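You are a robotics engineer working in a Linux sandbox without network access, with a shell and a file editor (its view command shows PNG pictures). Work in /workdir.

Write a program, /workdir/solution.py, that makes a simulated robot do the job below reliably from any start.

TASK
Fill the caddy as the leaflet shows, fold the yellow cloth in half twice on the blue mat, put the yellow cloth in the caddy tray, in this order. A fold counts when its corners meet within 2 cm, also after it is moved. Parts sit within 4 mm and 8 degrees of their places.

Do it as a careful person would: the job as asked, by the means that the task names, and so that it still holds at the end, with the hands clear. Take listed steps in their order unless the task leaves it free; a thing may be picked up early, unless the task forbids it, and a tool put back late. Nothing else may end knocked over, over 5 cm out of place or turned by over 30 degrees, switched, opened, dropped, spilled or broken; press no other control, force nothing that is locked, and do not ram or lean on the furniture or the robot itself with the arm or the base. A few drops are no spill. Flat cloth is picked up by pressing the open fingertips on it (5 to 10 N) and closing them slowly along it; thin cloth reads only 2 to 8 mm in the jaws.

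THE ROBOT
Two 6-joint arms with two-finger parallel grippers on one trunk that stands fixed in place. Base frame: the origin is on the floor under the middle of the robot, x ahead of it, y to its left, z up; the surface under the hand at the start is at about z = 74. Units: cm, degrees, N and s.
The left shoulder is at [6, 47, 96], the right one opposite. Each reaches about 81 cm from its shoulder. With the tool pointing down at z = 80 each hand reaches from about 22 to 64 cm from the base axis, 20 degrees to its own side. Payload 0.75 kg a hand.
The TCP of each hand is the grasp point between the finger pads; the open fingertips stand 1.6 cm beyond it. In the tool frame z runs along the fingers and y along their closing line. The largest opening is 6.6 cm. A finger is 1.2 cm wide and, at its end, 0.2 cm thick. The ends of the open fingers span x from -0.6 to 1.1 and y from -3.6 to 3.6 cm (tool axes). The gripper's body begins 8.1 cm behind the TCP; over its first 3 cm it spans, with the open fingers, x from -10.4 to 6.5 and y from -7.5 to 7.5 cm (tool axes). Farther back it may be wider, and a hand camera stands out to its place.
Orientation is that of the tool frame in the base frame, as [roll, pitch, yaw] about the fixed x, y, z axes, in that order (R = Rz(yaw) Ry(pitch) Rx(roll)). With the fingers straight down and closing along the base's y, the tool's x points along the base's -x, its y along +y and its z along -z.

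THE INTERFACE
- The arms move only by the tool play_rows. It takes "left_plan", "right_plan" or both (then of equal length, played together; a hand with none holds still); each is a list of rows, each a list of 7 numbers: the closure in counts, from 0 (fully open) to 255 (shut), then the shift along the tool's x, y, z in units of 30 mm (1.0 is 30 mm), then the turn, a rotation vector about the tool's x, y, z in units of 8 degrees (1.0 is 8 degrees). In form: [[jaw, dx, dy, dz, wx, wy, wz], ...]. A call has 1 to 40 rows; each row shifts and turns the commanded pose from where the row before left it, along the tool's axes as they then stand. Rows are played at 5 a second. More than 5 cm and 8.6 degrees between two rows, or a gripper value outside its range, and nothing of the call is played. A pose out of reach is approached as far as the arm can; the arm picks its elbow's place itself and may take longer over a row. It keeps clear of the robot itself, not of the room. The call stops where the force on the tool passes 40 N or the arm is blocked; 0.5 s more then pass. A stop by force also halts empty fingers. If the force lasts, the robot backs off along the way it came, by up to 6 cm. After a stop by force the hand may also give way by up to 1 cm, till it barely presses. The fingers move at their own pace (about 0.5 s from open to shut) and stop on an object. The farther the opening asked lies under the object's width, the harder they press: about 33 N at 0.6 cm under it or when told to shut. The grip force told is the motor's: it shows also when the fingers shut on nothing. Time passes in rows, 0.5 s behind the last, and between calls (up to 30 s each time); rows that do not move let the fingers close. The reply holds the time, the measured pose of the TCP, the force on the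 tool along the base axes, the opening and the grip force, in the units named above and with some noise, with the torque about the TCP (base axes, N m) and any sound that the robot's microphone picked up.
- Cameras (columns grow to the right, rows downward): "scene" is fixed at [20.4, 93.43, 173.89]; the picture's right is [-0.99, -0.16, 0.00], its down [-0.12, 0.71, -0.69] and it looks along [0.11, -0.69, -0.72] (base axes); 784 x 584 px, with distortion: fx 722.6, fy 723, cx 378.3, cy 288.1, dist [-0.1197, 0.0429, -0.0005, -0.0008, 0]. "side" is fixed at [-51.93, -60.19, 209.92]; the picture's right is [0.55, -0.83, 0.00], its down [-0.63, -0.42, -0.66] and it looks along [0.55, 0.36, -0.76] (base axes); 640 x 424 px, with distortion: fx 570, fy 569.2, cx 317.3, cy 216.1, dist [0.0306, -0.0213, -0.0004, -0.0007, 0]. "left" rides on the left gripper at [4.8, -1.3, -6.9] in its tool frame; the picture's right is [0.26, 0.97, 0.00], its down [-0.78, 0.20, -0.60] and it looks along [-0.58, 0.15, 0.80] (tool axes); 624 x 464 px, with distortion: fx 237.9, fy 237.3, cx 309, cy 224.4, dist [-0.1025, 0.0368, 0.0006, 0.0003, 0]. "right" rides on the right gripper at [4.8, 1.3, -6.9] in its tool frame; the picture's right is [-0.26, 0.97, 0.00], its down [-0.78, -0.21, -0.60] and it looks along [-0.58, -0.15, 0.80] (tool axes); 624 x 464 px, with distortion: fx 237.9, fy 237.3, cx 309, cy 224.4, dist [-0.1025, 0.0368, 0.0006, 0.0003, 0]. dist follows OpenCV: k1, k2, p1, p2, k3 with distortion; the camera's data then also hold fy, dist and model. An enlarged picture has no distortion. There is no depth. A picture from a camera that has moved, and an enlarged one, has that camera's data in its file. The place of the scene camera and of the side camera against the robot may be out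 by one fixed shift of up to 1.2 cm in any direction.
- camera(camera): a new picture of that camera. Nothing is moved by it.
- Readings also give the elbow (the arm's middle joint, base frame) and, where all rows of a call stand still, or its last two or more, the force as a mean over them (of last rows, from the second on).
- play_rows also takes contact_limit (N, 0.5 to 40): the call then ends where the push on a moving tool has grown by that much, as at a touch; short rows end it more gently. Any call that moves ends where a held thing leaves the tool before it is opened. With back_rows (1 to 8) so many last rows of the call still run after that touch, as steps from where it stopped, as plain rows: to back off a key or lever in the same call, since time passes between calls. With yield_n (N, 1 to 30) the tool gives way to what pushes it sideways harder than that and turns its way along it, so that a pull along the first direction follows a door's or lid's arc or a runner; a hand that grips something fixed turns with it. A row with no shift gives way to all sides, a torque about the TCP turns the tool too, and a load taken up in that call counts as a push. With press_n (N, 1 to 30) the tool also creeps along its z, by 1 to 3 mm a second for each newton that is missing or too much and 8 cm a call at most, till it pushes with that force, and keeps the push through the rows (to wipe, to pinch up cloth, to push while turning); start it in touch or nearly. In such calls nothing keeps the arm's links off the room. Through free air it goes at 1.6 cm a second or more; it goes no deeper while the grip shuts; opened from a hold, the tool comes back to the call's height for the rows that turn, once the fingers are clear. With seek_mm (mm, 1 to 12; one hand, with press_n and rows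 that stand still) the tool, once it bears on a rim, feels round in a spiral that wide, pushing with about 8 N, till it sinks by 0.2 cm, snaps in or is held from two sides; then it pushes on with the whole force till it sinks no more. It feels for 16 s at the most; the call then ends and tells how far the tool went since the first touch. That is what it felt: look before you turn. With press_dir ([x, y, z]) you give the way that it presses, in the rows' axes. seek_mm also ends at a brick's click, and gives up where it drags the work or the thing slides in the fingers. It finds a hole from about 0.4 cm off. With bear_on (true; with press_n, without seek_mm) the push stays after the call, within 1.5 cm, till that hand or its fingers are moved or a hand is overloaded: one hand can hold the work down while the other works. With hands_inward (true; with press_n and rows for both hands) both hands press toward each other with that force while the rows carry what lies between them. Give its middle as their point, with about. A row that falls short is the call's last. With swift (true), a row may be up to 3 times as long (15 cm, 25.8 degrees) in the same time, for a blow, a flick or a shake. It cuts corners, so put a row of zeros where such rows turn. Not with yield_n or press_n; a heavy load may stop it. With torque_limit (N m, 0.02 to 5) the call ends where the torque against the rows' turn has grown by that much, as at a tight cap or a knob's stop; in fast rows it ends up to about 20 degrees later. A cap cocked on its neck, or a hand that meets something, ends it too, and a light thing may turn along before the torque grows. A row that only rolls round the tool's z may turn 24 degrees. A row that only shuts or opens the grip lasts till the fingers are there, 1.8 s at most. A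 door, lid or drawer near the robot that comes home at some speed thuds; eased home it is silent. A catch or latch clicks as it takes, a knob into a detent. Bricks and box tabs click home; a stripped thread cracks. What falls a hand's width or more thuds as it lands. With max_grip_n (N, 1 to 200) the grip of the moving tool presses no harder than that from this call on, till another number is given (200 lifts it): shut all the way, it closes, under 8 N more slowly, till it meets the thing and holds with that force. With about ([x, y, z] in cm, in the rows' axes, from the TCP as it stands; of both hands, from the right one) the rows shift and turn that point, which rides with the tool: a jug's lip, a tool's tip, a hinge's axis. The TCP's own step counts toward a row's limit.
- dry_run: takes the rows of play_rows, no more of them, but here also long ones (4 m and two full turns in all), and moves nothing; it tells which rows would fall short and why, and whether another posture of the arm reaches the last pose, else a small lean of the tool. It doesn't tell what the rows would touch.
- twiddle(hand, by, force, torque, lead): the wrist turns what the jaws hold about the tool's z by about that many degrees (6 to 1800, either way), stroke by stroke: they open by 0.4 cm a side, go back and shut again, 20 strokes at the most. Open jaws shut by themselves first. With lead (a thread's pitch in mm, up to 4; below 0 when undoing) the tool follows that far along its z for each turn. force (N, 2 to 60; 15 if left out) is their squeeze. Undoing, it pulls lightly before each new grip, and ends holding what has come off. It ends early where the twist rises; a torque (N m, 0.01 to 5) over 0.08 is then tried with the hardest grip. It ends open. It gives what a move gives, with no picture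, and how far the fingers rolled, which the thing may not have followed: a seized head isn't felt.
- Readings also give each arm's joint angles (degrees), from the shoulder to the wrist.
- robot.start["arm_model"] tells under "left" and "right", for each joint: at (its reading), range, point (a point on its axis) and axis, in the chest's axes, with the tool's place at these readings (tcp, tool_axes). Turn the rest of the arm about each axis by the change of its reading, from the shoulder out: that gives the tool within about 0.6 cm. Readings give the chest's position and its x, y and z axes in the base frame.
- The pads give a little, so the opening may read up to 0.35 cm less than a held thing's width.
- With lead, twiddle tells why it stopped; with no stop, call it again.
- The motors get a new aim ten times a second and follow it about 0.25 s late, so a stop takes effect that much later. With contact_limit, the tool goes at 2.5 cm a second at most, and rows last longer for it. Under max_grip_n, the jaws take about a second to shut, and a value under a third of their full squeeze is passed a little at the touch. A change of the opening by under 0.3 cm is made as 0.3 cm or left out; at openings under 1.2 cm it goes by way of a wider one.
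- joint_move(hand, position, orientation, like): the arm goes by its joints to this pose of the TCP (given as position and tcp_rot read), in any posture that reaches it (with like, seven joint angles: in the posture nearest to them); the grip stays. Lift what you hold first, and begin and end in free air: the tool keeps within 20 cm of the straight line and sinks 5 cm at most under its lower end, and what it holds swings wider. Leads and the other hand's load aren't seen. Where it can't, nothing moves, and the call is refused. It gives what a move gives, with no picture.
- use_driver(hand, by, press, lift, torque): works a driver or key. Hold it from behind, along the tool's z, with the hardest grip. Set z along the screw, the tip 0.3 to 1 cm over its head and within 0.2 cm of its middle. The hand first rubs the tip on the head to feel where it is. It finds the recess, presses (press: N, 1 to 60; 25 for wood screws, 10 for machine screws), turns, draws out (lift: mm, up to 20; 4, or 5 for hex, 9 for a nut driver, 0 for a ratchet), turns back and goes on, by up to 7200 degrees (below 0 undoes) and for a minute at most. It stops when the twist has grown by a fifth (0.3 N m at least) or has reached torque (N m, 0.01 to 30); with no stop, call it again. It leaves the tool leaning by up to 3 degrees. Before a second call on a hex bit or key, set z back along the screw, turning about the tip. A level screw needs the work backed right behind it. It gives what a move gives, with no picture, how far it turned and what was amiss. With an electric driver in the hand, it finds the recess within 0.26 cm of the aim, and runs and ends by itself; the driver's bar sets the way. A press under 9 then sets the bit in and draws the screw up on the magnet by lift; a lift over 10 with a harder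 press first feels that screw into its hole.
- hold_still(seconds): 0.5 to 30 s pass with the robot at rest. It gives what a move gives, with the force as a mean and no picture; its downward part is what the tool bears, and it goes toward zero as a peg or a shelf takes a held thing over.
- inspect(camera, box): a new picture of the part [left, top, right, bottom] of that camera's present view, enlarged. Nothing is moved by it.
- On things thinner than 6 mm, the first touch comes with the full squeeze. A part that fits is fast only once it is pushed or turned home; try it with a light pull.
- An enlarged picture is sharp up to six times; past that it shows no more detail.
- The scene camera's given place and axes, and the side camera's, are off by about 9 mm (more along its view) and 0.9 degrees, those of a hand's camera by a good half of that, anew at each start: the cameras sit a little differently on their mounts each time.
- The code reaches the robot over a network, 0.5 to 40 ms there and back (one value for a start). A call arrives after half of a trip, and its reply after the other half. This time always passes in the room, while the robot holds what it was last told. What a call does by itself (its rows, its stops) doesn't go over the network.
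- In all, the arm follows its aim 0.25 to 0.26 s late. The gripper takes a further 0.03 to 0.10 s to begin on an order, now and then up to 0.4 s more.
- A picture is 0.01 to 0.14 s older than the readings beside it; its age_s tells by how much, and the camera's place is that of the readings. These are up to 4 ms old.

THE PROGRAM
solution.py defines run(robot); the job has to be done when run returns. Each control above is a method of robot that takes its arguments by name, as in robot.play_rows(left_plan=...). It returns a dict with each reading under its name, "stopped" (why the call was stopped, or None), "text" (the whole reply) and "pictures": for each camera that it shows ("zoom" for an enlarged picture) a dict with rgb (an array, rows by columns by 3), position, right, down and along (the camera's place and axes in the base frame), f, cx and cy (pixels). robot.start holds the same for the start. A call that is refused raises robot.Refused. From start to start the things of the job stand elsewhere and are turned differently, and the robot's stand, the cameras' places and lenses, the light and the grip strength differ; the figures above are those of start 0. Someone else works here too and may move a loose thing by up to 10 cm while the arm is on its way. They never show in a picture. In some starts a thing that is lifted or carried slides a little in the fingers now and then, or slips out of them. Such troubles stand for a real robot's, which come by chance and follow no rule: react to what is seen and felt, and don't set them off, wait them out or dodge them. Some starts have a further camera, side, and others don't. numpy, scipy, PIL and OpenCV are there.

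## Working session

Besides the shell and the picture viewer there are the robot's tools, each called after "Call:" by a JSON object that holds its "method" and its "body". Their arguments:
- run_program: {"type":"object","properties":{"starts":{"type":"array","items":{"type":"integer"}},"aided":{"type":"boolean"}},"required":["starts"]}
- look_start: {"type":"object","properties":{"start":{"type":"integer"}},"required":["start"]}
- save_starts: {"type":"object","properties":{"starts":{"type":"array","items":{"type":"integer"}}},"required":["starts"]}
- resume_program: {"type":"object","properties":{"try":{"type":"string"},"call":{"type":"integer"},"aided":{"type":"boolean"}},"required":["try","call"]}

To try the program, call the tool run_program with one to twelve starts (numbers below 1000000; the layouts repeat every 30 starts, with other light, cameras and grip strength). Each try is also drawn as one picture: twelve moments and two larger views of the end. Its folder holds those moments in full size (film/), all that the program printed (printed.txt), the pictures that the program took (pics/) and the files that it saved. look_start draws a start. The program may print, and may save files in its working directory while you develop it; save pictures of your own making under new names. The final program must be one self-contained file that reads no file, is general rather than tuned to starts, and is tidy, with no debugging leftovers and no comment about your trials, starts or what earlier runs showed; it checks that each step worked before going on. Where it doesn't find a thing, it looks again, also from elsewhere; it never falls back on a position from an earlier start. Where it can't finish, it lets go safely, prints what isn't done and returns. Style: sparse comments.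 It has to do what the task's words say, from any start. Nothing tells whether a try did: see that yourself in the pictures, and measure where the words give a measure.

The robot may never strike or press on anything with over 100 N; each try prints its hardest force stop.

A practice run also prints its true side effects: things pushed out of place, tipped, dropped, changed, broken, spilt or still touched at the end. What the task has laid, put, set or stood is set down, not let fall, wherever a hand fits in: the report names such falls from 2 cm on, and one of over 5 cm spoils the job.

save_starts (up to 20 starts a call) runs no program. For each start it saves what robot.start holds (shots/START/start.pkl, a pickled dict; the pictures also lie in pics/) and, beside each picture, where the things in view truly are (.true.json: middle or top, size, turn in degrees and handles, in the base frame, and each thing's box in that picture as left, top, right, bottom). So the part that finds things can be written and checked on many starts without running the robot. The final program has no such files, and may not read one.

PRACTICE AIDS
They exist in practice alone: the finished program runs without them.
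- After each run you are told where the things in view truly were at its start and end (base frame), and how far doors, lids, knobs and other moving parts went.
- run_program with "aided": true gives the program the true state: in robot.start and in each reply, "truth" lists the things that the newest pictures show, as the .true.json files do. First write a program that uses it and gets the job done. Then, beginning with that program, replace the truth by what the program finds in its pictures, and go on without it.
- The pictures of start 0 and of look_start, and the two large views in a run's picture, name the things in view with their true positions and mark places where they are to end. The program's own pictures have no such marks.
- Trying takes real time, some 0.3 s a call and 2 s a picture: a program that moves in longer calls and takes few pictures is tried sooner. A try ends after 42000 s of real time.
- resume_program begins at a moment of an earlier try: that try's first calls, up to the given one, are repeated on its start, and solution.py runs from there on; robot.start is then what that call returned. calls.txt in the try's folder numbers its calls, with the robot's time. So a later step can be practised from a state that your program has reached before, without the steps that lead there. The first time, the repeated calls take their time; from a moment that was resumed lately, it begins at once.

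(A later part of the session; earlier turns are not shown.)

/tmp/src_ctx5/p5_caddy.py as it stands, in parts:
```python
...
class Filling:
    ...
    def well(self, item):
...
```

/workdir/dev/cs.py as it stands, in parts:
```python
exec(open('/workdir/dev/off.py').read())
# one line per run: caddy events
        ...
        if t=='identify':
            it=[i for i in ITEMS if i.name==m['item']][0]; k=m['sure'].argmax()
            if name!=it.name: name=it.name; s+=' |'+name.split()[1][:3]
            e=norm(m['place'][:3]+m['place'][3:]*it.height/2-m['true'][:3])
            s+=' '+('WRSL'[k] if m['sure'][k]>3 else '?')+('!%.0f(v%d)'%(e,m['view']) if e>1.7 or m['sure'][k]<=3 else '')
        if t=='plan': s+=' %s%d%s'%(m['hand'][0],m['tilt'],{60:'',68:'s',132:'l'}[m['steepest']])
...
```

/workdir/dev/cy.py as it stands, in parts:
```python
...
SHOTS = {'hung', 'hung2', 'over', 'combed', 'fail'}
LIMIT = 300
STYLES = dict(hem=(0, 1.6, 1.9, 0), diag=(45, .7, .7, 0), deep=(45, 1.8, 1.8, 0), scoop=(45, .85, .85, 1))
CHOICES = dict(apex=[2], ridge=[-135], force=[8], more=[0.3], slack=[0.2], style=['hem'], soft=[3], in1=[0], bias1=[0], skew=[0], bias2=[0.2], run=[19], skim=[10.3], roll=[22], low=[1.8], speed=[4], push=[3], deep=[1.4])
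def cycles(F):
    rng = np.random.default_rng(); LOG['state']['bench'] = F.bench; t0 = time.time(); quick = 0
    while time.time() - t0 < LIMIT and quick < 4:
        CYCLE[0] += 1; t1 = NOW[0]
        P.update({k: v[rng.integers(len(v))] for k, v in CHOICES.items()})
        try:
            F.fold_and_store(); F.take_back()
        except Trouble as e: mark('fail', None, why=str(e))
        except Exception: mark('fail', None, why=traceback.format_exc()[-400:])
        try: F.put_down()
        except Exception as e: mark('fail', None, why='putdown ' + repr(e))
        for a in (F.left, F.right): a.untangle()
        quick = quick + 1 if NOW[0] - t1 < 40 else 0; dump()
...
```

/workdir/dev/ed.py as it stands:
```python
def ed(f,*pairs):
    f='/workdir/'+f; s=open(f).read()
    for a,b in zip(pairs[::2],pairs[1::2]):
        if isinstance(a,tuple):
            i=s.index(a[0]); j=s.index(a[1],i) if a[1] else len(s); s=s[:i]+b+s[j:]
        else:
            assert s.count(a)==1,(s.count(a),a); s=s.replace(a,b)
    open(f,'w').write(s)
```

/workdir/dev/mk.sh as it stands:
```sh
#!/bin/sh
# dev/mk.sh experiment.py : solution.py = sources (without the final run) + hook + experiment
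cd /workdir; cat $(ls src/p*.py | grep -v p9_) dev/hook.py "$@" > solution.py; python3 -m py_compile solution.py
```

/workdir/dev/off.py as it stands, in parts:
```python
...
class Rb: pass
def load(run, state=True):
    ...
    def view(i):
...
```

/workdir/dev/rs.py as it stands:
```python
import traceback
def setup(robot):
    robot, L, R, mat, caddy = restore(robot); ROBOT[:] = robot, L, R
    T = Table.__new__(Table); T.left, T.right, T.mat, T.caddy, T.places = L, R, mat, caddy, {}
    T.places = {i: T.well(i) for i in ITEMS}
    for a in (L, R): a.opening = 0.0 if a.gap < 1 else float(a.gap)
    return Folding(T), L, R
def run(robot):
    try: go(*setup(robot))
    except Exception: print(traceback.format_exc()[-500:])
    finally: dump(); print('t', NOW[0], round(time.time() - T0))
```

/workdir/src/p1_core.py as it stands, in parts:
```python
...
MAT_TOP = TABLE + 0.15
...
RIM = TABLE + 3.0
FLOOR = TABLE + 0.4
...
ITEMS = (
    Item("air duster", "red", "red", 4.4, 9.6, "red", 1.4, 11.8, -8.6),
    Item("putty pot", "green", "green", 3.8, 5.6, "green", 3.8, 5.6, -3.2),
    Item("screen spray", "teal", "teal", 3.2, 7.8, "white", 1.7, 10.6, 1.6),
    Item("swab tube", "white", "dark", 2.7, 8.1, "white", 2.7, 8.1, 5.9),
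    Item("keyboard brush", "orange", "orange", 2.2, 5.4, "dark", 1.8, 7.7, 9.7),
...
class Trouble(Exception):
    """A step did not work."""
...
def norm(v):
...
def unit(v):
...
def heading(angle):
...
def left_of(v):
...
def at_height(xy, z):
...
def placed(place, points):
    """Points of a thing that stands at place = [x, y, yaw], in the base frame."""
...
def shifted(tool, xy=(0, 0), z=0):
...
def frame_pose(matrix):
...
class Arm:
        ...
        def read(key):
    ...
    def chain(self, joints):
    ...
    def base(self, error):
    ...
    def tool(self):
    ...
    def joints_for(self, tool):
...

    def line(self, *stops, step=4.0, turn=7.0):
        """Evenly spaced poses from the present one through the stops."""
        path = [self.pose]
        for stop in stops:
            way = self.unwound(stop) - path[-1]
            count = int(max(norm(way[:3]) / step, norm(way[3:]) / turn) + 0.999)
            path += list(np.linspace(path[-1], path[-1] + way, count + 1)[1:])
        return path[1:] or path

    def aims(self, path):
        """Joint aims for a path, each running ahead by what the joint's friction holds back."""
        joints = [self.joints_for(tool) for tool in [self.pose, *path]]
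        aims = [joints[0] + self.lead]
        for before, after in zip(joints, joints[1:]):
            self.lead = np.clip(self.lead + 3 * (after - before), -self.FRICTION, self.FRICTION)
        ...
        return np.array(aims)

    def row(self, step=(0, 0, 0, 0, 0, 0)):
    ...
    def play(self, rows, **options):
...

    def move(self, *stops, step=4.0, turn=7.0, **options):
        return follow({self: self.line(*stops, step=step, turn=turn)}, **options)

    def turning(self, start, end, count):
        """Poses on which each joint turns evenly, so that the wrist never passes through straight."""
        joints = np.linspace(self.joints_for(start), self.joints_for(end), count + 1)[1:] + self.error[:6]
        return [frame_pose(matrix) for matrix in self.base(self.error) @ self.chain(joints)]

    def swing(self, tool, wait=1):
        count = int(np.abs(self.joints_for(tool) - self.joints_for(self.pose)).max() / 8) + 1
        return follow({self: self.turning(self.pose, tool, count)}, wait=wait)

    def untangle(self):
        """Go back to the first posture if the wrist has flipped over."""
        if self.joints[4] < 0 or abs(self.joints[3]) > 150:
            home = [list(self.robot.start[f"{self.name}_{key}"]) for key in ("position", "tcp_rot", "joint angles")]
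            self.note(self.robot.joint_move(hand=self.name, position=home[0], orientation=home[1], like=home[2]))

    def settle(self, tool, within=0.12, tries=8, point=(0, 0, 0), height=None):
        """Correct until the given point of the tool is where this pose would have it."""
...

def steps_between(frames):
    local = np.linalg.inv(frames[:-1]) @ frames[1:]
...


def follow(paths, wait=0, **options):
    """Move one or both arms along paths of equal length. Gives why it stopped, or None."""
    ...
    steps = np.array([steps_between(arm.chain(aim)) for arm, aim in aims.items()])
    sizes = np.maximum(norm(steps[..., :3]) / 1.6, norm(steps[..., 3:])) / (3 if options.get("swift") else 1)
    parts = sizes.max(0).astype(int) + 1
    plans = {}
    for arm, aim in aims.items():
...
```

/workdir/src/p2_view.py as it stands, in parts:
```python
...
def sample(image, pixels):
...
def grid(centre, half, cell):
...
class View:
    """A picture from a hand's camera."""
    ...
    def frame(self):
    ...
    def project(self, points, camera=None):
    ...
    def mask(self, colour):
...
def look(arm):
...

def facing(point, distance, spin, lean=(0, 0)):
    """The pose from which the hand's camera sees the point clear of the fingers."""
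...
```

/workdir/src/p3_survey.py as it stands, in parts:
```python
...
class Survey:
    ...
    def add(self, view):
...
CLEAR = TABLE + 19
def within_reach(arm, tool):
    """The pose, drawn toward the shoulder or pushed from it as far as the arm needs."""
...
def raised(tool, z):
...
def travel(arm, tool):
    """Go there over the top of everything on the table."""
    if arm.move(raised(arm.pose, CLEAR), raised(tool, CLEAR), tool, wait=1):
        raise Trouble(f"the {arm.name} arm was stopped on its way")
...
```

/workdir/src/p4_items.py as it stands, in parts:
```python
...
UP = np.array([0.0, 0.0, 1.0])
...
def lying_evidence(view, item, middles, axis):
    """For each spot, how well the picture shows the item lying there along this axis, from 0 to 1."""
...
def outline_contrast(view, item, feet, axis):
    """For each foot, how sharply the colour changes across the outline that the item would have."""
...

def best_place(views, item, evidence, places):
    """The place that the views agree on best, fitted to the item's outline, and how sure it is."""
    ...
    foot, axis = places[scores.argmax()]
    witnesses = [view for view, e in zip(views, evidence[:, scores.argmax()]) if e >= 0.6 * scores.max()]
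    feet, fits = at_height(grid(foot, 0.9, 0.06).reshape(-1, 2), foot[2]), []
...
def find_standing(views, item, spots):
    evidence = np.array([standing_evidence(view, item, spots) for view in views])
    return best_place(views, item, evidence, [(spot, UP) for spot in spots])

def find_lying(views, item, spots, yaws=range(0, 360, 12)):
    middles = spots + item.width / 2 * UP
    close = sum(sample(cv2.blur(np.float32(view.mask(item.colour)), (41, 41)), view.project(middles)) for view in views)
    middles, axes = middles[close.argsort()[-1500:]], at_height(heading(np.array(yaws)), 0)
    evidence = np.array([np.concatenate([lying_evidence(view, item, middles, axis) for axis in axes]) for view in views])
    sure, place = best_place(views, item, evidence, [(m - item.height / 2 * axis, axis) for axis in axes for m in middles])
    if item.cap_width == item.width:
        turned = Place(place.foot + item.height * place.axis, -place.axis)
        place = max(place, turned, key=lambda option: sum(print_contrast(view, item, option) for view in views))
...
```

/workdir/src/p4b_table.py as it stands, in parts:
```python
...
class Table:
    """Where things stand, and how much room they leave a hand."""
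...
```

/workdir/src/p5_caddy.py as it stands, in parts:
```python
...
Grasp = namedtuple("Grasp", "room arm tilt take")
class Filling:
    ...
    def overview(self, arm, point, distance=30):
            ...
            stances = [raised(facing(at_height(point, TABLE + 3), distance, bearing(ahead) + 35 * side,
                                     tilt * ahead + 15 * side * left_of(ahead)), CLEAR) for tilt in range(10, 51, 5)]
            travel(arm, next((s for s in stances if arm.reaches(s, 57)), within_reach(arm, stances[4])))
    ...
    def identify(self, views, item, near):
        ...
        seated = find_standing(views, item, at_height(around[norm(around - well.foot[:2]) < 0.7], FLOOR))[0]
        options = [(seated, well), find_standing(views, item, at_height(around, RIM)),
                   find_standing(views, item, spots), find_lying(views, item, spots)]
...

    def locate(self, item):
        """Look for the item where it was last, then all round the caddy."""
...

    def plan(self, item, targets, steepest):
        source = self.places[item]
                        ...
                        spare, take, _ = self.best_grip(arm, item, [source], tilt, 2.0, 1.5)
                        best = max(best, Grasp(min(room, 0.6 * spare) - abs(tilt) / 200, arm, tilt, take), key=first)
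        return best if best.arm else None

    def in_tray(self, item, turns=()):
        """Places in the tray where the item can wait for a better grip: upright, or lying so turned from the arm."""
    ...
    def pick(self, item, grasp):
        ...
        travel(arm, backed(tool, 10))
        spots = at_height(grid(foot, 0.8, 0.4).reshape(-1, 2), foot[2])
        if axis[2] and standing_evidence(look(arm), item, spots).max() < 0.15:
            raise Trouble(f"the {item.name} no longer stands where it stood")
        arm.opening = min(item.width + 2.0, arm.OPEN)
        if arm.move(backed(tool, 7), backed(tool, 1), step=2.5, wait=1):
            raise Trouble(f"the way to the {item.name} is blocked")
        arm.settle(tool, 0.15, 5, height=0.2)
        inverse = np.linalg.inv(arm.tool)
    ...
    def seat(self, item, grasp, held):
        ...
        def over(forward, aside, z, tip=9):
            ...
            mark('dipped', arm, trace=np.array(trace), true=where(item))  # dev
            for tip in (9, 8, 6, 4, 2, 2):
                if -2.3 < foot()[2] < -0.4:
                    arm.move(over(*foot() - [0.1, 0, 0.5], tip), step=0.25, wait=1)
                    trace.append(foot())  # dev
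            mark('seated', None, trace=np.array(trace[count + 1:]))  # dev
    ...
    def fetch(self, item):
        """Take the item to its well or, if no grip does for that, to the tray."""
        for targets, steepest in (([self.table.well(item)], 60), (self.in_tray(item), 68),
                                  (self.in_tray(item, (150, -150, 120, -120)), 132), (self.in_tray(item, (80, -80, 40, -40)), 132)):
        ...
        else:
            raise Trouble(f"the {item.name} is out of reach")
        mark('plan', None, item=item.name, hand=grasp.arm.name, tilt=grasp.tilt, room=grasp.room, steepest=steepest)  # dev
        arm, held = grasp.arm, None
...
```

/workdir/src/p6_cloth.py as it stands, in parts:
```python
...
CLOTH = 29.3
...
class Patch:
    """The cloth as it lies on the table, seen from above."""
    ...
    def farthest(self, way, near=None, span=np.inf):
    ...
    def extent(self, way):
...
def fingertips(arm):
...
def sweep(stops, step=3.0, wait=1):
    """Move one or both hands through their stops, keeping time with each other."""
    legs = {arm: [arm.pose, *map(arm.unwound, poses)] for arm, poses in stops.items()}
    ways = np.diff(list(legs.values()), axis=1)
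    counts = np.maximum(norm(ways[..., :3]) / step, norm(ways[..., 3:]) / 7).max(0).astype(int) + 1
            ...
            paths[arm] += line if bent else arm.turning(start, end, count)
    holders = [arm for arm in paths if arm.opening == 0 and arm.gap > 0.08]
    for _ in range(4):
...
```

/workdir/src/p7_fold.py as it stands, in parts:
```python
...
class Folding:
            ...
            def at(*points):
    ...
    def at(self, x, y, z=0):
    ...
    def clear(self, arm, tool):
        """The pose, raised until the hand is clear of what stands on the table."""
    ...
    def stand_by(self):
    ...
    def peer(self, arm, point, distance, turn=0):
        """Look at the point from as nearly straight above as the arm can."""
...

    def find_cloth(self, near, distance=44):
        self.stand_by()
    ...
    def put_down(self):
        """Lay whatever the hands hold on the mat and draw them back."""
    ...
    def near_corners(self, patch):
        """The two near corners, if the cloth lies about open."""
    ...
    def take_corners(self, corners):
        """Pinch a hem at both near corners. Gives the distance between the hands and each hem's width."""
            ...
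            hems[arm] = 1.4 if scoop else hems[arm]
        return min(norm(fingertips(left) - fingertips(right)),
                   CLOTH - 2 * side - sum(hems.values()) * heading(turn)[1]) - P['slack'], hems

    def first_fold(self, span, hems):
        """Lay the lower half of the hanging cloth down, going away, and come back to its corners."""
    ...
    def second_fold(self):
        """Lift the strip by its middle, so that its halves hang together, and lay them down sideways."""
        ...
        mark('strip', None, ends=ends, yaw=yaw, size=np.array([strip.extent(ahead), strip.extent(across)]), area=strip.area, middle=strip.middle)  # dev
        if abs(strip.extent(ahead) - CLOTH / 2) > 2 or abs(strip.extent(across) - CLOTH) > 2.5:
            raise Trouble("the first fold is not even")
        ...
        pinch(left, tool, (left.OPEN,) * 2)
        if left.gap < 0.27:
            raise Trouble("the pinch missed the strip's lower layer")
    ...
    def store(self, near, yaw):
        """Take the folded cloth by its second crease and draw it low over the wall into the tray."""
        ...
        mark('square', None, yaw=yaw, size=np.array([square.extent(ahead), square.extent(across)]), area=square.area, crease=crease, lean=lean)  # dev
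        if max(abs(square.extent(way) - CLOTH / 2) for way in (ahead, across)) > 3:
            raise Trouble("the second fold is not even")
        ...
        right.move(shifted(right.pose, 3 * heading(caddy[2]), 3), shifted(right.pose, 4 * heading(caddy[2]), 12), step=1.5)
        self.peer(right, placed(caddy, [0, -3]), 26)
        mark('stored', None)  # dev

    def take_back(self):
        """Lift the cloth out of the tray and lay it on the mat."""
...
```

```bash
cd /workdir; cat > /tmp/e.py <<'E'
import sys; sys.path.insert(0,'/workdir/dev')
from ed import ed
ed('src/p1_core.py',
('    def line(self','    def aims'), '''    def turning(self, start, end, count):
        """Poses on which each joint turns evenly, so that the wrist never passes through straight."""
        joints = np.linspace(self.joints_for(start), self.joints_for(end), count + 1)[1:] + self.error[:6]
        return [frame_pose(matrix) for matrix in self.base(self.error) @ self.chain(joints)]

    def leg(self, start, end, count):
        line = list(np.linspace(start, end, count + 1)[1:])
        return line if min(self.joints_for(tool)[4] for tool in line) > 10 else self.turning(start, end, count)

''',
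'''        joints = [self.joints_for(tool) for tool in [self.pose, *path]]
''','''        joints = np.unwrap([self.joints_for(tool) for tool in [self.pose, *path]], period=360, axis=0)
''',
('    def move(self','    def swing'), '''    def move(self, *stops, step=4.0, **options):
        poses, path = [self.pose, *map(self.unwound, stops)], []
        for start, end in zip(poses, poses[1:]):
            path += self.leg(start, end, row_count(end - start, step))
        return follow({self: path}, **options)

''',
'''def steps_between(frames):''','''def row_count(ways, step):
    return np.maximum(norm(ways[..., :3]) / step, norm(ways[..., 3:]) / 7).astype(int) + 1


def steps_between(frames):''',
('    sizes = np.maximum(','    plans = {}'), '''    turns = np.abs(np.diff(list(aims.values()), axis=1)).max(-1)
    parts = np.max([norm(steps[..., :3]) / 1.6, norm(steps[..., 3:]), turns / 25], (0, 1)).astype(int) + 1
''')
ed('src/p6_cloth.py',
('    ways = np.diff(list(legs','    holders ='), '''    counts = row_count(np.diff(list(legs.values()), axis=1), step).max(0)
    paths = {arm: sum(map(arm.leg, poses, poses[1:], counts), []) for arm, poses in legs.items()}
''')
ed('src/p3_survey.py',
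'''    if arm.move(raised(arm.pose, CLEAR), raised(tool''','''    arm.untangle()
    if arm.move(raised(arm.pose, CLEAR), raised(tool''')
ed('src/p1_core.py',
'''            home = [list(self.robot.start''','''            self.play([self.row([*self.tool[2, :3], 0, 0, 0])] * 4)
            home = [list(self.robot.start''')
ed('src/p4_items.py',
('def best_place','    witnesses'), '''def best_place(views, item, evidence, feet, axes):
    """The place that the views agree on best, fitted to the item's outline, and how sure it is."""
    scores = np.sort(evidence, 0)[-2:].mean(0)
    foot, axis = feet[scores.argmax()], axes[scores.argmax()]
''',
'''[(spot, UP) for spot in spots])''','''spots, 0 * spots + UP)''',
('    close = sum(','    if item.cap_width'), '''    close = sum(sample(cv2.blur(np.float32(view.mask(item.colour)), (41, 41)), view.project(middles)) for view in views)
    middles, axes = middles[close >= min(close.max(), 0.1)], at_height(heading(np.array(yaws)), 0)
    evidence = np.array([np.concatenate([lying_evidence(view, item, middles, axis) for axis in axes]) for view in views])
    feet = (middles - item.height / 2 * axes[:, None]).reshape(-1, 3)
    sure, place = best_place(views, item, evidence, feet, axes.repeat(len(middles), 0))
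''')
ed('src/p5_caddy.py',
'tilt * ahead + 15 * side * left_of(ahead)','tilt * ahead - 8 * side * left_of(ahead)',
('        options = [(seated, well)','    def locate'), '''        perched, on_rim = find_standing(views, item, at_height(around, RIM))
        standing = max((seated, well), (0.8 * perched, on_rim), find_standing(views, item, spots), key=first)
        options = [(sure * sum(outline_contrast(view, item, place.foot[None], place.axis)[0] for view in views), place)
                   for sure, place in (standing, find_lying(views, item, spots)) if sure > 0.3]
        place = max(options, key=first)[1] if options else None
        mark('identify', None, item=item.name, kind='?' if place is None else 'W' if place is well else 'R' if place is on_rim else 'S' if place.axis[2] else 'L', place=np.r_[place] if place else np.zeros(6), true=where(item))  # dev
        return place

''',
'def plan(self, item, targets, steepest):','def plan(self, item, targets, steepest, least):',
'''                        best = max(best, Grasp(min(room, 0.6 * spare) - abs(tilt) / 200, arm, tilt, take), key=first)
''','''                        if spare > least:
                            best = max(best, Grasp(min(room, 0.6 * spare) - abs(tilt) / 200, arm, tilt, take), key=first)
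''',
('        spots = at_height(grid(foot, 0.8','        arm.opening = min(item.width + 2.0'), '''        view, spots = look(arm), foot + 0.9 * item.shoulder * axis + at_height(grid((0, 0), 0.8, 0.4), 0)
        if sample(view.mask(item.colour) | view.mask(item.cap), view.project(spots)).mean() < 0.1:
            raise Trouble(f"the {item.name} is no longer where it was")
''',
'arm.settle(tool, 0.15, 5, height=0.2)','arm.settle(tool, 0.15, 5 if axis[2] else 2, height=0.3)',
'''            for tip in (9, 8, 6, 4, 2, 2):
                if -2.3 < foot()[2] < -0.4:
                    arm.move(over(*foot() - [0.1, 0, 0.5], tip), step=0.25, wait=1)
''','''            for tip in (9, 8, 6, 4, 2, 2):
                if -2.3 < foot()[2] < -0.4:
                    arm.move(over(*foot() * [foot()[2] > -1.5, 1, 1] - [0.1, 0, 0.5], tip), step=0.25, wait=1)
''',
('        for targets, steepest in (([self','        else:\n            raise Trouble(f"the {item.name} is out of reach")'), '''        aims = [([self.table.well(item)], 60), (self.in_tray(item), 68),
                (self.in_tray(item, (150, -150, 120, -120)), 132), (self.in_tray(item, (80, -80, 40, -40)), 132)]
        for least, (targets, steepest) in [*product([0.8], aims[:2]), *product([-0.8], aims)]:
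            if grasp := self.plan(item, targets, steepest, least):
                break
''')
ed('dev/cs.py',"; k=m['sure'].argmax()","","""('WRSL'[k] if m['sure'][k]>3 else '?')""","m['kind']"," or m['sure'][k]<=3","")
E
python3 /tmp/e.py; grep -n "turn=\|\.line(" src/*.py; dev/mk.sh dev/c1.py; cat > /tmp/a.py <<'E'
exec(open('/workdir/dev/off.py').read())
import time
def mark(*a,**k): global K; K=k
def where(i): return 0
for run in sorted(glob.glob('/workdir/runs/054*')):
    D=load(run.split('/')[-1]); S=D['state']; T=Table.__new__(Table); T.left,T.right,T.mat,T.caddy,T.places=D['arms']['left'],D['arms']['right'],S['mat'],S['caddy'],{}
    F=Filling(T); s=''
    for m in D['marks']:
        if m['tag']=='overview': T.caddy=T.caddy+m['moved']
        if m['tag']!='identify': continue
        it=[i for i in ITEMS if i.name==m['item']][0]; vs=[D['view'](i) for i in range(m['view']-2,m['view']+1)]
        kind='L' if m['true'][3]>30 else 'W' if norm(m['true'][:2]-T.well(it).foot[:2])<1.5 else 'S'
        if kind!='L' and it.name[-4:]!='tube': continue
        t=time.time(); p=F.identify(vs,it,m['true'][:2]); t=time.time()-t
        s+=' %s:%s%s%.1f/%ds'%(it.name.split()[1][:3],kind,K['kind'],norm(K['place'][:3]+K['place'][3:]*it.height/2-m['true'][:3]),t)
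    print(run[-2:],s)
E
python3 /tmp/a.py
```

```text
src/p7_fold.py:54:    def peer(self, arm, point, distance, turn=0):
34  tub:SS0.3/0s tub:WW0.3/1s
35  spr:LL0.3/0s spr:LL0.3/0s tub:LL0.2/0s tub:LL0.3/0s tub:LL0.3/1s tub:LL0.4/1s tub:LL0.4/1s tub:LL0.4/1s tub:LL0.4/1s tub:LL0.4/1s
38  spr:LL0.2/0s spr:LL0.2/0s tub:SS0.2/0s tub:WW0.2/1s bru:LL0.2/0s
39  spr:LL1.4/0s spr:LL0.4/0s
42  dus:LL1.1/0s dus:LL1.2/0s dus:LL1.1/0s dus:LL1.1/0s dus:LL0.8/0s dus:LL1.1/0s dus:LL1.1/0s
58  spr:LL0.5/0s spr:LL0.4/0s tub:SS0.4/0s tub:WW0.4/1s bru:LL0.4/0s
```

```bash
cd /workdir
cat > dev/y2.py <<'E'
def go(F, L, R):
    P.update({k: v[0] for k, v in CHOICES.items()}); SHOTS.add('paged')
    c = F.near_corners(F.find_cloth(F.at(12, 14)[:2]))
    F.first_fold(*F.take_corners(c)); F.store(*F.second_fold()); F.take_back(); F.put_down(); mark('end', L)
E
dev/mk.sh dev/st.py dev/rs.py dev/cy.py dev/y2.py; ls runs | grep 044
```

```text
044_start0
```

Call:
{"method": "resume_program", "body": {"try": "044_start0", "call": 247, "aided": true}}

```text
start 0: the program ran to its end; ended at 522 s after 71 calls; force stops 0; side effects: screen cloth is still touched; picture: runs/056_start0/film.png
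truly, at the start (base frame, cm): air duster middle [32.5, -5.3, 79.9], turned -26.0 degrees; putty pot middle [27.5, -19.3, 76.8], turned 145.0 degrees; screen spray middle [33.4, -12.1, 79.3], turned 169.0 degrees; swab tube middle [28.5, -10.8, 78.0], turned -97.0 degrees; keyboard brush middle [26.7, -27.7, 77.8], turned -112.0 degrees; yellow cloth middle [53.8, 16.8, 76.0], its own corners [[41.8, 19.5, 75.6], [45.9, 15.8, 74.3], [55.4, 5.0, 74.3], [58.7, 21.7, 77.6]], 29% lying open; blue mat top [50.5, 17.5, 74.2], turned -100.0 degrees; caddy tray top [46.5, -17.3, 74.4], turned -100.0 degrees; caddy middle [49.5, -17.8, 75.5], turned -100.0 degrees
truly, at the end (base frame, cm): air duster middle [60.3, -11.9, 80.3], turned -81.0 degrees; putty pot middle [59.3, -17.2, 77.2], turned 153.0 degrees; screen spray middle [58.5, -22.1, 79.7], turned -127.0 degrees; swab tube middle [28.5, -10.8, 78.1], turned -97.0 degrees; keyboard brush middle [26.7, -27.7, 77.8], turned -112.0 degrees; yellow cloth middle [39.8, 16.2, 75.2], its own corners [[37.0, 27.9, 74.7], [32.9, 7.1, 75.9], [30.8, 2.8, 74.4], [36.3, 30.0, 74.9]], 39% lying open; blue mat top [50.5, 17.5, 74.2], turned -100.0 degrees; caddy tray top [45.5, -18.1, 74.4], turned -100.0 degrees; caddy middle [48.5, -18.6, 75.5], turned -100.0 degrees; fan carton middle [50.7, 51.4, 75.2], turned -93.0 degrees; paste carton middle [62.6, 49.9, 75.1], turned -16.0 degrees; white spares box right front ear middle [47.6, 60.8, 74.1], turned to -0.0 degrees (shut 90.0, open 0.0)
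truly, parts that move: white spares box right back ear turns from 90 (shut) to 0 (open) degrees: 0 at the start, 0 to 0 on the way, 0 at the end; white spares box right lid wing turns from 90 (shut) to 0 (open) degrees: 0 at the start, 0 to 0 on the way, 0 at the end; white spares box right side turns from 90 (shut) to 0 (open) degrees: 0 at the start, 0 to 0 on the way, 0 at the end; white spares box right front ear turns from 90 (shut) to 0 (open) degrees: -0 at the start, -0 to -0 on the way, -0 at the end; white spares box wall top turns from 90 (shut) to 0 (open) degrees: -0 at the start, -0 to -0 on the way, -0 at the end; white spares box inner wall turns from 90 (shut) to 0 (open) degrees: 0 at the start, 0 to 0 on the way, 0 at the end; white spares box front wall turns from 90 (shut) to 0 (open) degrees: -0 at the start, -0 to -0 on the way, -0 at the end
most recent call last):
  File "solution.py", line 1814, in run
    try: go(*setup(robot))
         ~~^^^^^^^^^^^^^^^
  File "solution.py", line 1839, in go
    F.first_fold(*F.take_corners(c)); F.store(*F.second_fold()); F.take_back(); F.put_down(); mark('end', L)
                                               ~~~~~~~~~~~~~^^
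  File "solution.py", line 1672, in second_fold
    raise Trouble("the pinch missed the strip's lower layer")
<run_path>.Trouble: the pinch missed the strip's lower layer

t 522.3 312
```

```bash
cd /workdir; python3 dev/ms.py 056 '.*' | sed 's/ L \[.*//' | cut -c1-250; cat dev/tt.py dev/tg.py
```

```text
0.0 corners v1 corners=[[33.5,3.7],[38.5,32.5]] blunt=[0.8,0.2] width=29.3 area=858.4 c [[38.3,32.3,74.5],[33.8,3.7,76.3],[61.2,-2.5,75.3],[67.0,25.9,74.7]]
0.0 hover v4 corner=[33.6,3.6] blunt=1.4 moved=[1.1,0.4] c [[38.3,32.3,74.5],[33.8,3.7,76.3],[61.2,-2.5,75.3],[67.0,25.9,74.7]]
0.0 pressed v5 tool=[37.6,5.0,76.1,1.3,8.9,83.6] c [[38.3,32.3,74.5],[33.7,3.7,75.7],[61.2,-2.5,75.3],[67.0,25.9,74.7]]
0.0 pinched v6 opening=3.4 gap=2.2 c [[38.0,31.9,74.5],[36.3,2.8,75.3],[60.6,-2.9,75.3],[67.0,25.9,74.7]]
0.0 hover v7 corner=[38.5,32.6] blunt=0.0 moved=[-0.3,-0.2] c [[38.0,31.9,74.5],[36.3,2.8,75.3],[60.6,-2.9,75.3],[67.0,25.9,74.7]]
0.0 pressed v8 tool=[41.6,30.0,76.0,0.8,-0.3,-102.1] c [[38.3,31.8,74.6],[36.3,2.7,75.3],[60.7,-2.8,75.3],[67.0,25.9,74.7]]
0.0 pinched v9 opening=3.4 gap=2.2 c [[41.3,30.9,76.2],[36.0,3.1,75.2],[61.0,-1.9,75.3],[65.7,27.3,74.7]]
0.0 hung2 v10 c [[33.2,32.5,102.7],[26.2,6.2,101.3],[30.5,3.5,79.1],[38.4,32.0,80.0]]
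0.0 lower v11 corner=[31.1,5.3] blunt=0.5 c [[42.1,30.5,80.7],[35.1,3.9,79.6],[32.0,4.0,74.3],[37.1,31.6,74.5]]
0.0 lower v12 corner=[37.0,32.1] blunt=0.6 c [[42.1,30.5,80.7],[35.2,3.9,79.6],[32.0,4.0,74.3],[37.1,31.6,74.5]]
0.0 hung2 v13 c [[33.1,32.7,102.7],[26.2,6.4,101.2],[30.2,3.9,78.8],[36.8,32.8,79.6]]
0.0 lower v14 corner=[31.3,5.2] blunt=0.4 c [[42.2,30.6,80.8],[35.3,3.9,79.3],[31.8,4.0,74.3],[38.1,32.7,74.9]]
0.0 lower v15 corner=[37.9,33.0] blunt=0.0 c [[42.2,30.6,80.8],[35.4,3.9,79.3],[31.8,4.0,74.3],[38.1,32.7,74.9]]
0.0 placed v16 grips=[[36.9,5.7],[42.7,29.9]] c [[41.4,30.8,74.6],[34.1,5.4,75.8],[29.8,4.5,74.5],[38.3,32.5,74.9]]
0.0 pressed v17 tool=[36.9,5.7,76.4,2.1,11.7,77.9] c [[41.4,30.8,74.6],[34.2,5.4,75.7],[29.9,4.5,74.5],[38.3,32.4,74.9]]
0.0 unpinched v18 c [[41.4,30.8,74.6],[32.3,6.0,75.4],[30.9,3.8,74.5],[38.3,32.4,74.9]]
0.0 pressed v19 tool=[42.7,30.0,76.1,-0.7,0.4,-102.1] c [[41.5,30.7,74.6],[32.3,6.0,75.4],[30.9,3.8,74.5],[38.3,32.4,74.9]]
0.0 unpinched v20 c [[38.8,31.4,74.3],[32.1,5.9,75.2],[30.8,3.8,74.5],[37.3,32.3,75.1]]
0.0 strip v22 ends=[[30.9,4.3],[37.3,32.9]] yaw=-12.4 size=[13.3,30.4] area=388.6 middle=[40.4,17.2] c [[38.5,31.2,74.7],[31.8,5.9,75.6],[30.5,3.7,74.5],[37.1,32.4,74.9]]
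0.0 pressed v23 tool=[40.7,17.4,76.1,0.5,-0.1,-12.2] c [[38.4,30.8,74.6],[31.8,6.0,75.4],[30.6,3.8,74.5],[37.3,32.2,74.9]]
0.0 pinched v24 opening=6.6 gap=2.5 c [[37.0,27.9,74.7],[32.9,7.1,75.9],[30.8,2.8,74.4],[36.3,30.0,74.9]]
import sys,re
exec(open('/workdir/dev/off.py').read())
# tt.py RUNGLOB tags cols half [cycles]: top views (merged from the last hand views) at marks
cols=int(sys.argv[3]); half=float(sys.argv[4]); w=min(1200//cols,400); ims=[]; tags=[]
for run in sorted(glob.glob('/workdir/runs/'+sys.argv[1]+('' if '_' in sys.argv[1] else '*'))):
    D=load(run.split('/')[-1]); M=D['marks']
    for k,m in enumerate(M):
        name='%s.%d'%(run.split('start')[-1],m['cycle'])
        if re.fullmatch(sys.argv[2],m['tag']) and (len(sys.argv)<6 or str(m['cycle']) in sys.argv[5].split(',') or name in sys.argv[5].split(',')):
            ids=[i for i in range(max(m['view']-3,M[k-1]['view']+1 if k else 0),m['view']+1)] or [m['view']]
            t=[t for i in ids for t in D['views'][i]['reply'].get('truth') or [] if t['name']=='yellow cloth']
            c=t[-1]['centre'][:2] if t else m.get('middle',m['c'].mean(0)[:2])
            tops=[top(D,i,c,half,2*half/(w-1)*1.0001)[:w-1,:w-1] for i in ids]
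            ims.append(cv2.resize(max(tops,key=lambda im:cv2.inRange(cv2.cvtColor(im,cv2.COLOR_BGR2HSV),(18,140,50),(32,255,255)).sum()),(w,w))); tags.append(name+' '+m['tag'])
mont(ims[:48],'/workdir/view/a.png',cols,1,tags); print(len(ims))
import sys
exec(open('/workdir/dev/off.py').read())
# tg.py RUNGLOB tags cols [cycles] [full]: crops round the cloth for tagged views
import re
def crop(im,w):
    h=cv2.cvtColor(cv2.GaussianBlur(im,(0,0),1.5),cv2.COLOR_BGR2HSV)
    m=cv2.morphologyEx(cv2.inRange(h,(20,165,50),(30,255,255)),cv2.MORPH_OPEN,disc(2)); n,lab,st,_=cv2.connectedComponentsWithStats(cv2.dilate(m,disc(8)))
    x,y,bw,bh=st[1+st[1:,4].argmax(),:4] if n>1 and 'full' not in sys.argv else (0,0,im.shape[1],im.shape[0]); b=[x,y,x+bw,y+bh]; r=max(bw,bh,90)*(.5 if 'full' in sys.argv else .56); k=w/2/r
    return cv2.warpAffine(cv2.GaussianBlur(im,(0,0),max(.3,.4/k)),np.array([[k,0,w/2-k*(b[0]+b[2])/2],[0,k,w/2-k*(b[1]+b[3])/2]]),(w,w),flags=cv2.INTER_CUBIC)
cols=int(sys.argv[3]); w=min(1200//cols,400); ims=[]; tags=[]
for run in sorted(glob.glob('/workdir/runs/'+sys.argv[1]+('' if '_' in sys.argv[1] else '*'))):
    D=load(run.split('/')[-1])
    for m in D['marks']:
        if re.fullmatch(sys.argv[2],m['tag']) and (len(sys.argv)<5 or sys.argv[4] in ('all','full') or str(m['cycle']) in sys.argv[4].split(',') or '%s.%d'%(run.split('start')[-1],m['cycle']) in sys.argv[4].split(',')):
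            ims.append(crop(marked(D,m["view"]),w)); tags.append('%s.%d %s'%(run.split('start')[-1],m['cycle'],m['tag']))
mont(ims[:48],'/workdir/view/a.png',cols,1,tags); print(len(ims))
```

```bash
cd /workdir; python3 dev/vw.py 056_start0 16,18,20,21,22,24 3
```

```text
(no output)
```

View /workdir/view/a.png

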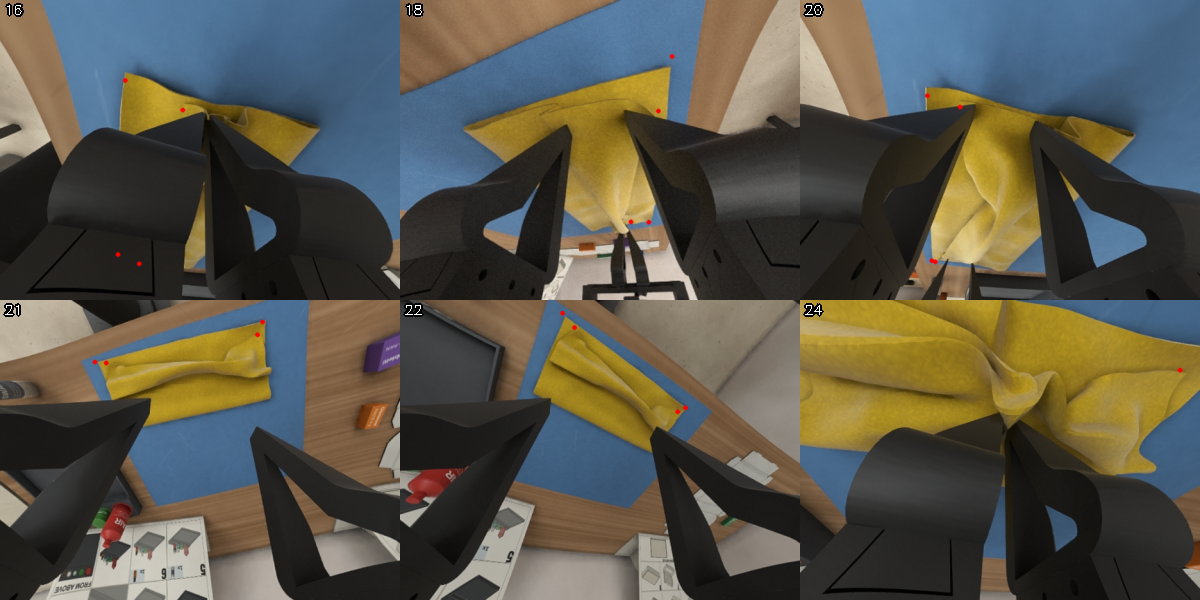

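```bash
cd /workdir; cat > /tmp/e.py <<'E'
import sys; sys.path.insert(0,'/workdir/dev')
from ed import ed
ed('src/p2_view.py','''def facing(''','''def magnify(view, point, radius):
    """An enlarged picture of what lies within the radius of the point."""
    half = radius * view.focal[0] / norm(point - view.frame[:3, 3])
    centre = np.clip(view.project(point), half, view.size - half)
    box = [int(edge) for edge in (*(centre - half), *(centre + half))]
    return View(view.arm, view.arm.robot.inspect(camera=view.arm.name, box=box)["pictures"]["zoom"])


def facing(''')
ed('src/p7_fold.py',
'''    def find_cloth(''','''    def close_up(self, point, way, tilt=35):
        """An enlarged picture of the point, looking this way at a slant."""
        arm, point = self.left, at_height(point, MAT_TOP + 0.5)
        arm.opening = arm.OPEN
        stance = self.clear(arm, within_reach(arm, facing(point, 24, way, tilt * heading(way))))
        sweep({arm: [raised(arm.pose, stance[2]), stance]}, 4)
        return magnify(look(arm), point, 6)

    def find_cloth(''',
('        return min(norm(fingertips(left) - fingertips(right)),','    def first_fold'), '''        span = CLOTH - 2 * side - sum(hems.values()) * heading(turn)[1]
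        return (self.tauten(span + 1.2) if P['taut'] else min(norm(fingertips(left) - fingertips(right)), span)) - P['slack'], hems

    def tauten(self, most):
        """Draw the hands apart until the edge between them is straight. Gives its length."""
        left, edge = self.left, fingertips(self.left) - fingertips(self.right)
        goal = shifted(left.pose, (most - norm(edge)) * unit(edge))
        stopped = left.move(goal, step=0.5, wait=1)
        length = norm(fingertips(left) - fingertips(self.right))
        mark('taut', left, before=norm(edge), most=most, length=length, force=np.array([left.force, self.right.force]))  # dev
        if not stopped:
            left.move(shifted(left.pose, left.pose - goal))
        return length

''',
'''        if abs(strip.extent(ahead) - CLOTH / 2) > 2''','''        for end, turn in zip(ends, (0, -45)):  # dev
            self.close_up(end, yaw + turn)  # dev
            mark('close1', None, end=end)  # dev
        if abs(strip.extent(ahead) - CLOTH / 2) > 2''',
'if left.gap < 0.27','if left.gap < 0.2',
'''        if max(abs(square.extent''','''        self.close_up(square.farthest(across - ahead), yaw - 45)  # dev
        mark('close2', None)  # dev
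        if max(abs(square.extent''',
'''        self.peer(right, placed(caddy, [0, -3]), 26)
        mark('stored', None)  # dev
''','''        square = Patch([self.peer(right, placed(caddy, [0, -3]), 26)], caddy, FLOOR + 0.7)
        mark('stored', None)  # dev
        self.stand_by()
        self.close_up(square.farthest(heading(caddy[2] + 225)), caddy[2] + 45)
        mark('close3', None)  # dev
''')
ed('dev/cy.py','LIMIT = 300','LIMIT = 4200',"style=['hem'], soft=[3]","style=['hem', 'diag', 'scoop', 'scoop'], taut=[0, 1, 1], soft=[3, 6]")
ed('dev/y1.py','''        except Trouble as e:
            print(e)''','''        except Exception as e:
            print(traceback.format_exc()[-300:])''')
E
python3 /tmp/e.py; dev/mk.sh dev/cy.py dev/y1.py
```

```text
(no output)
```

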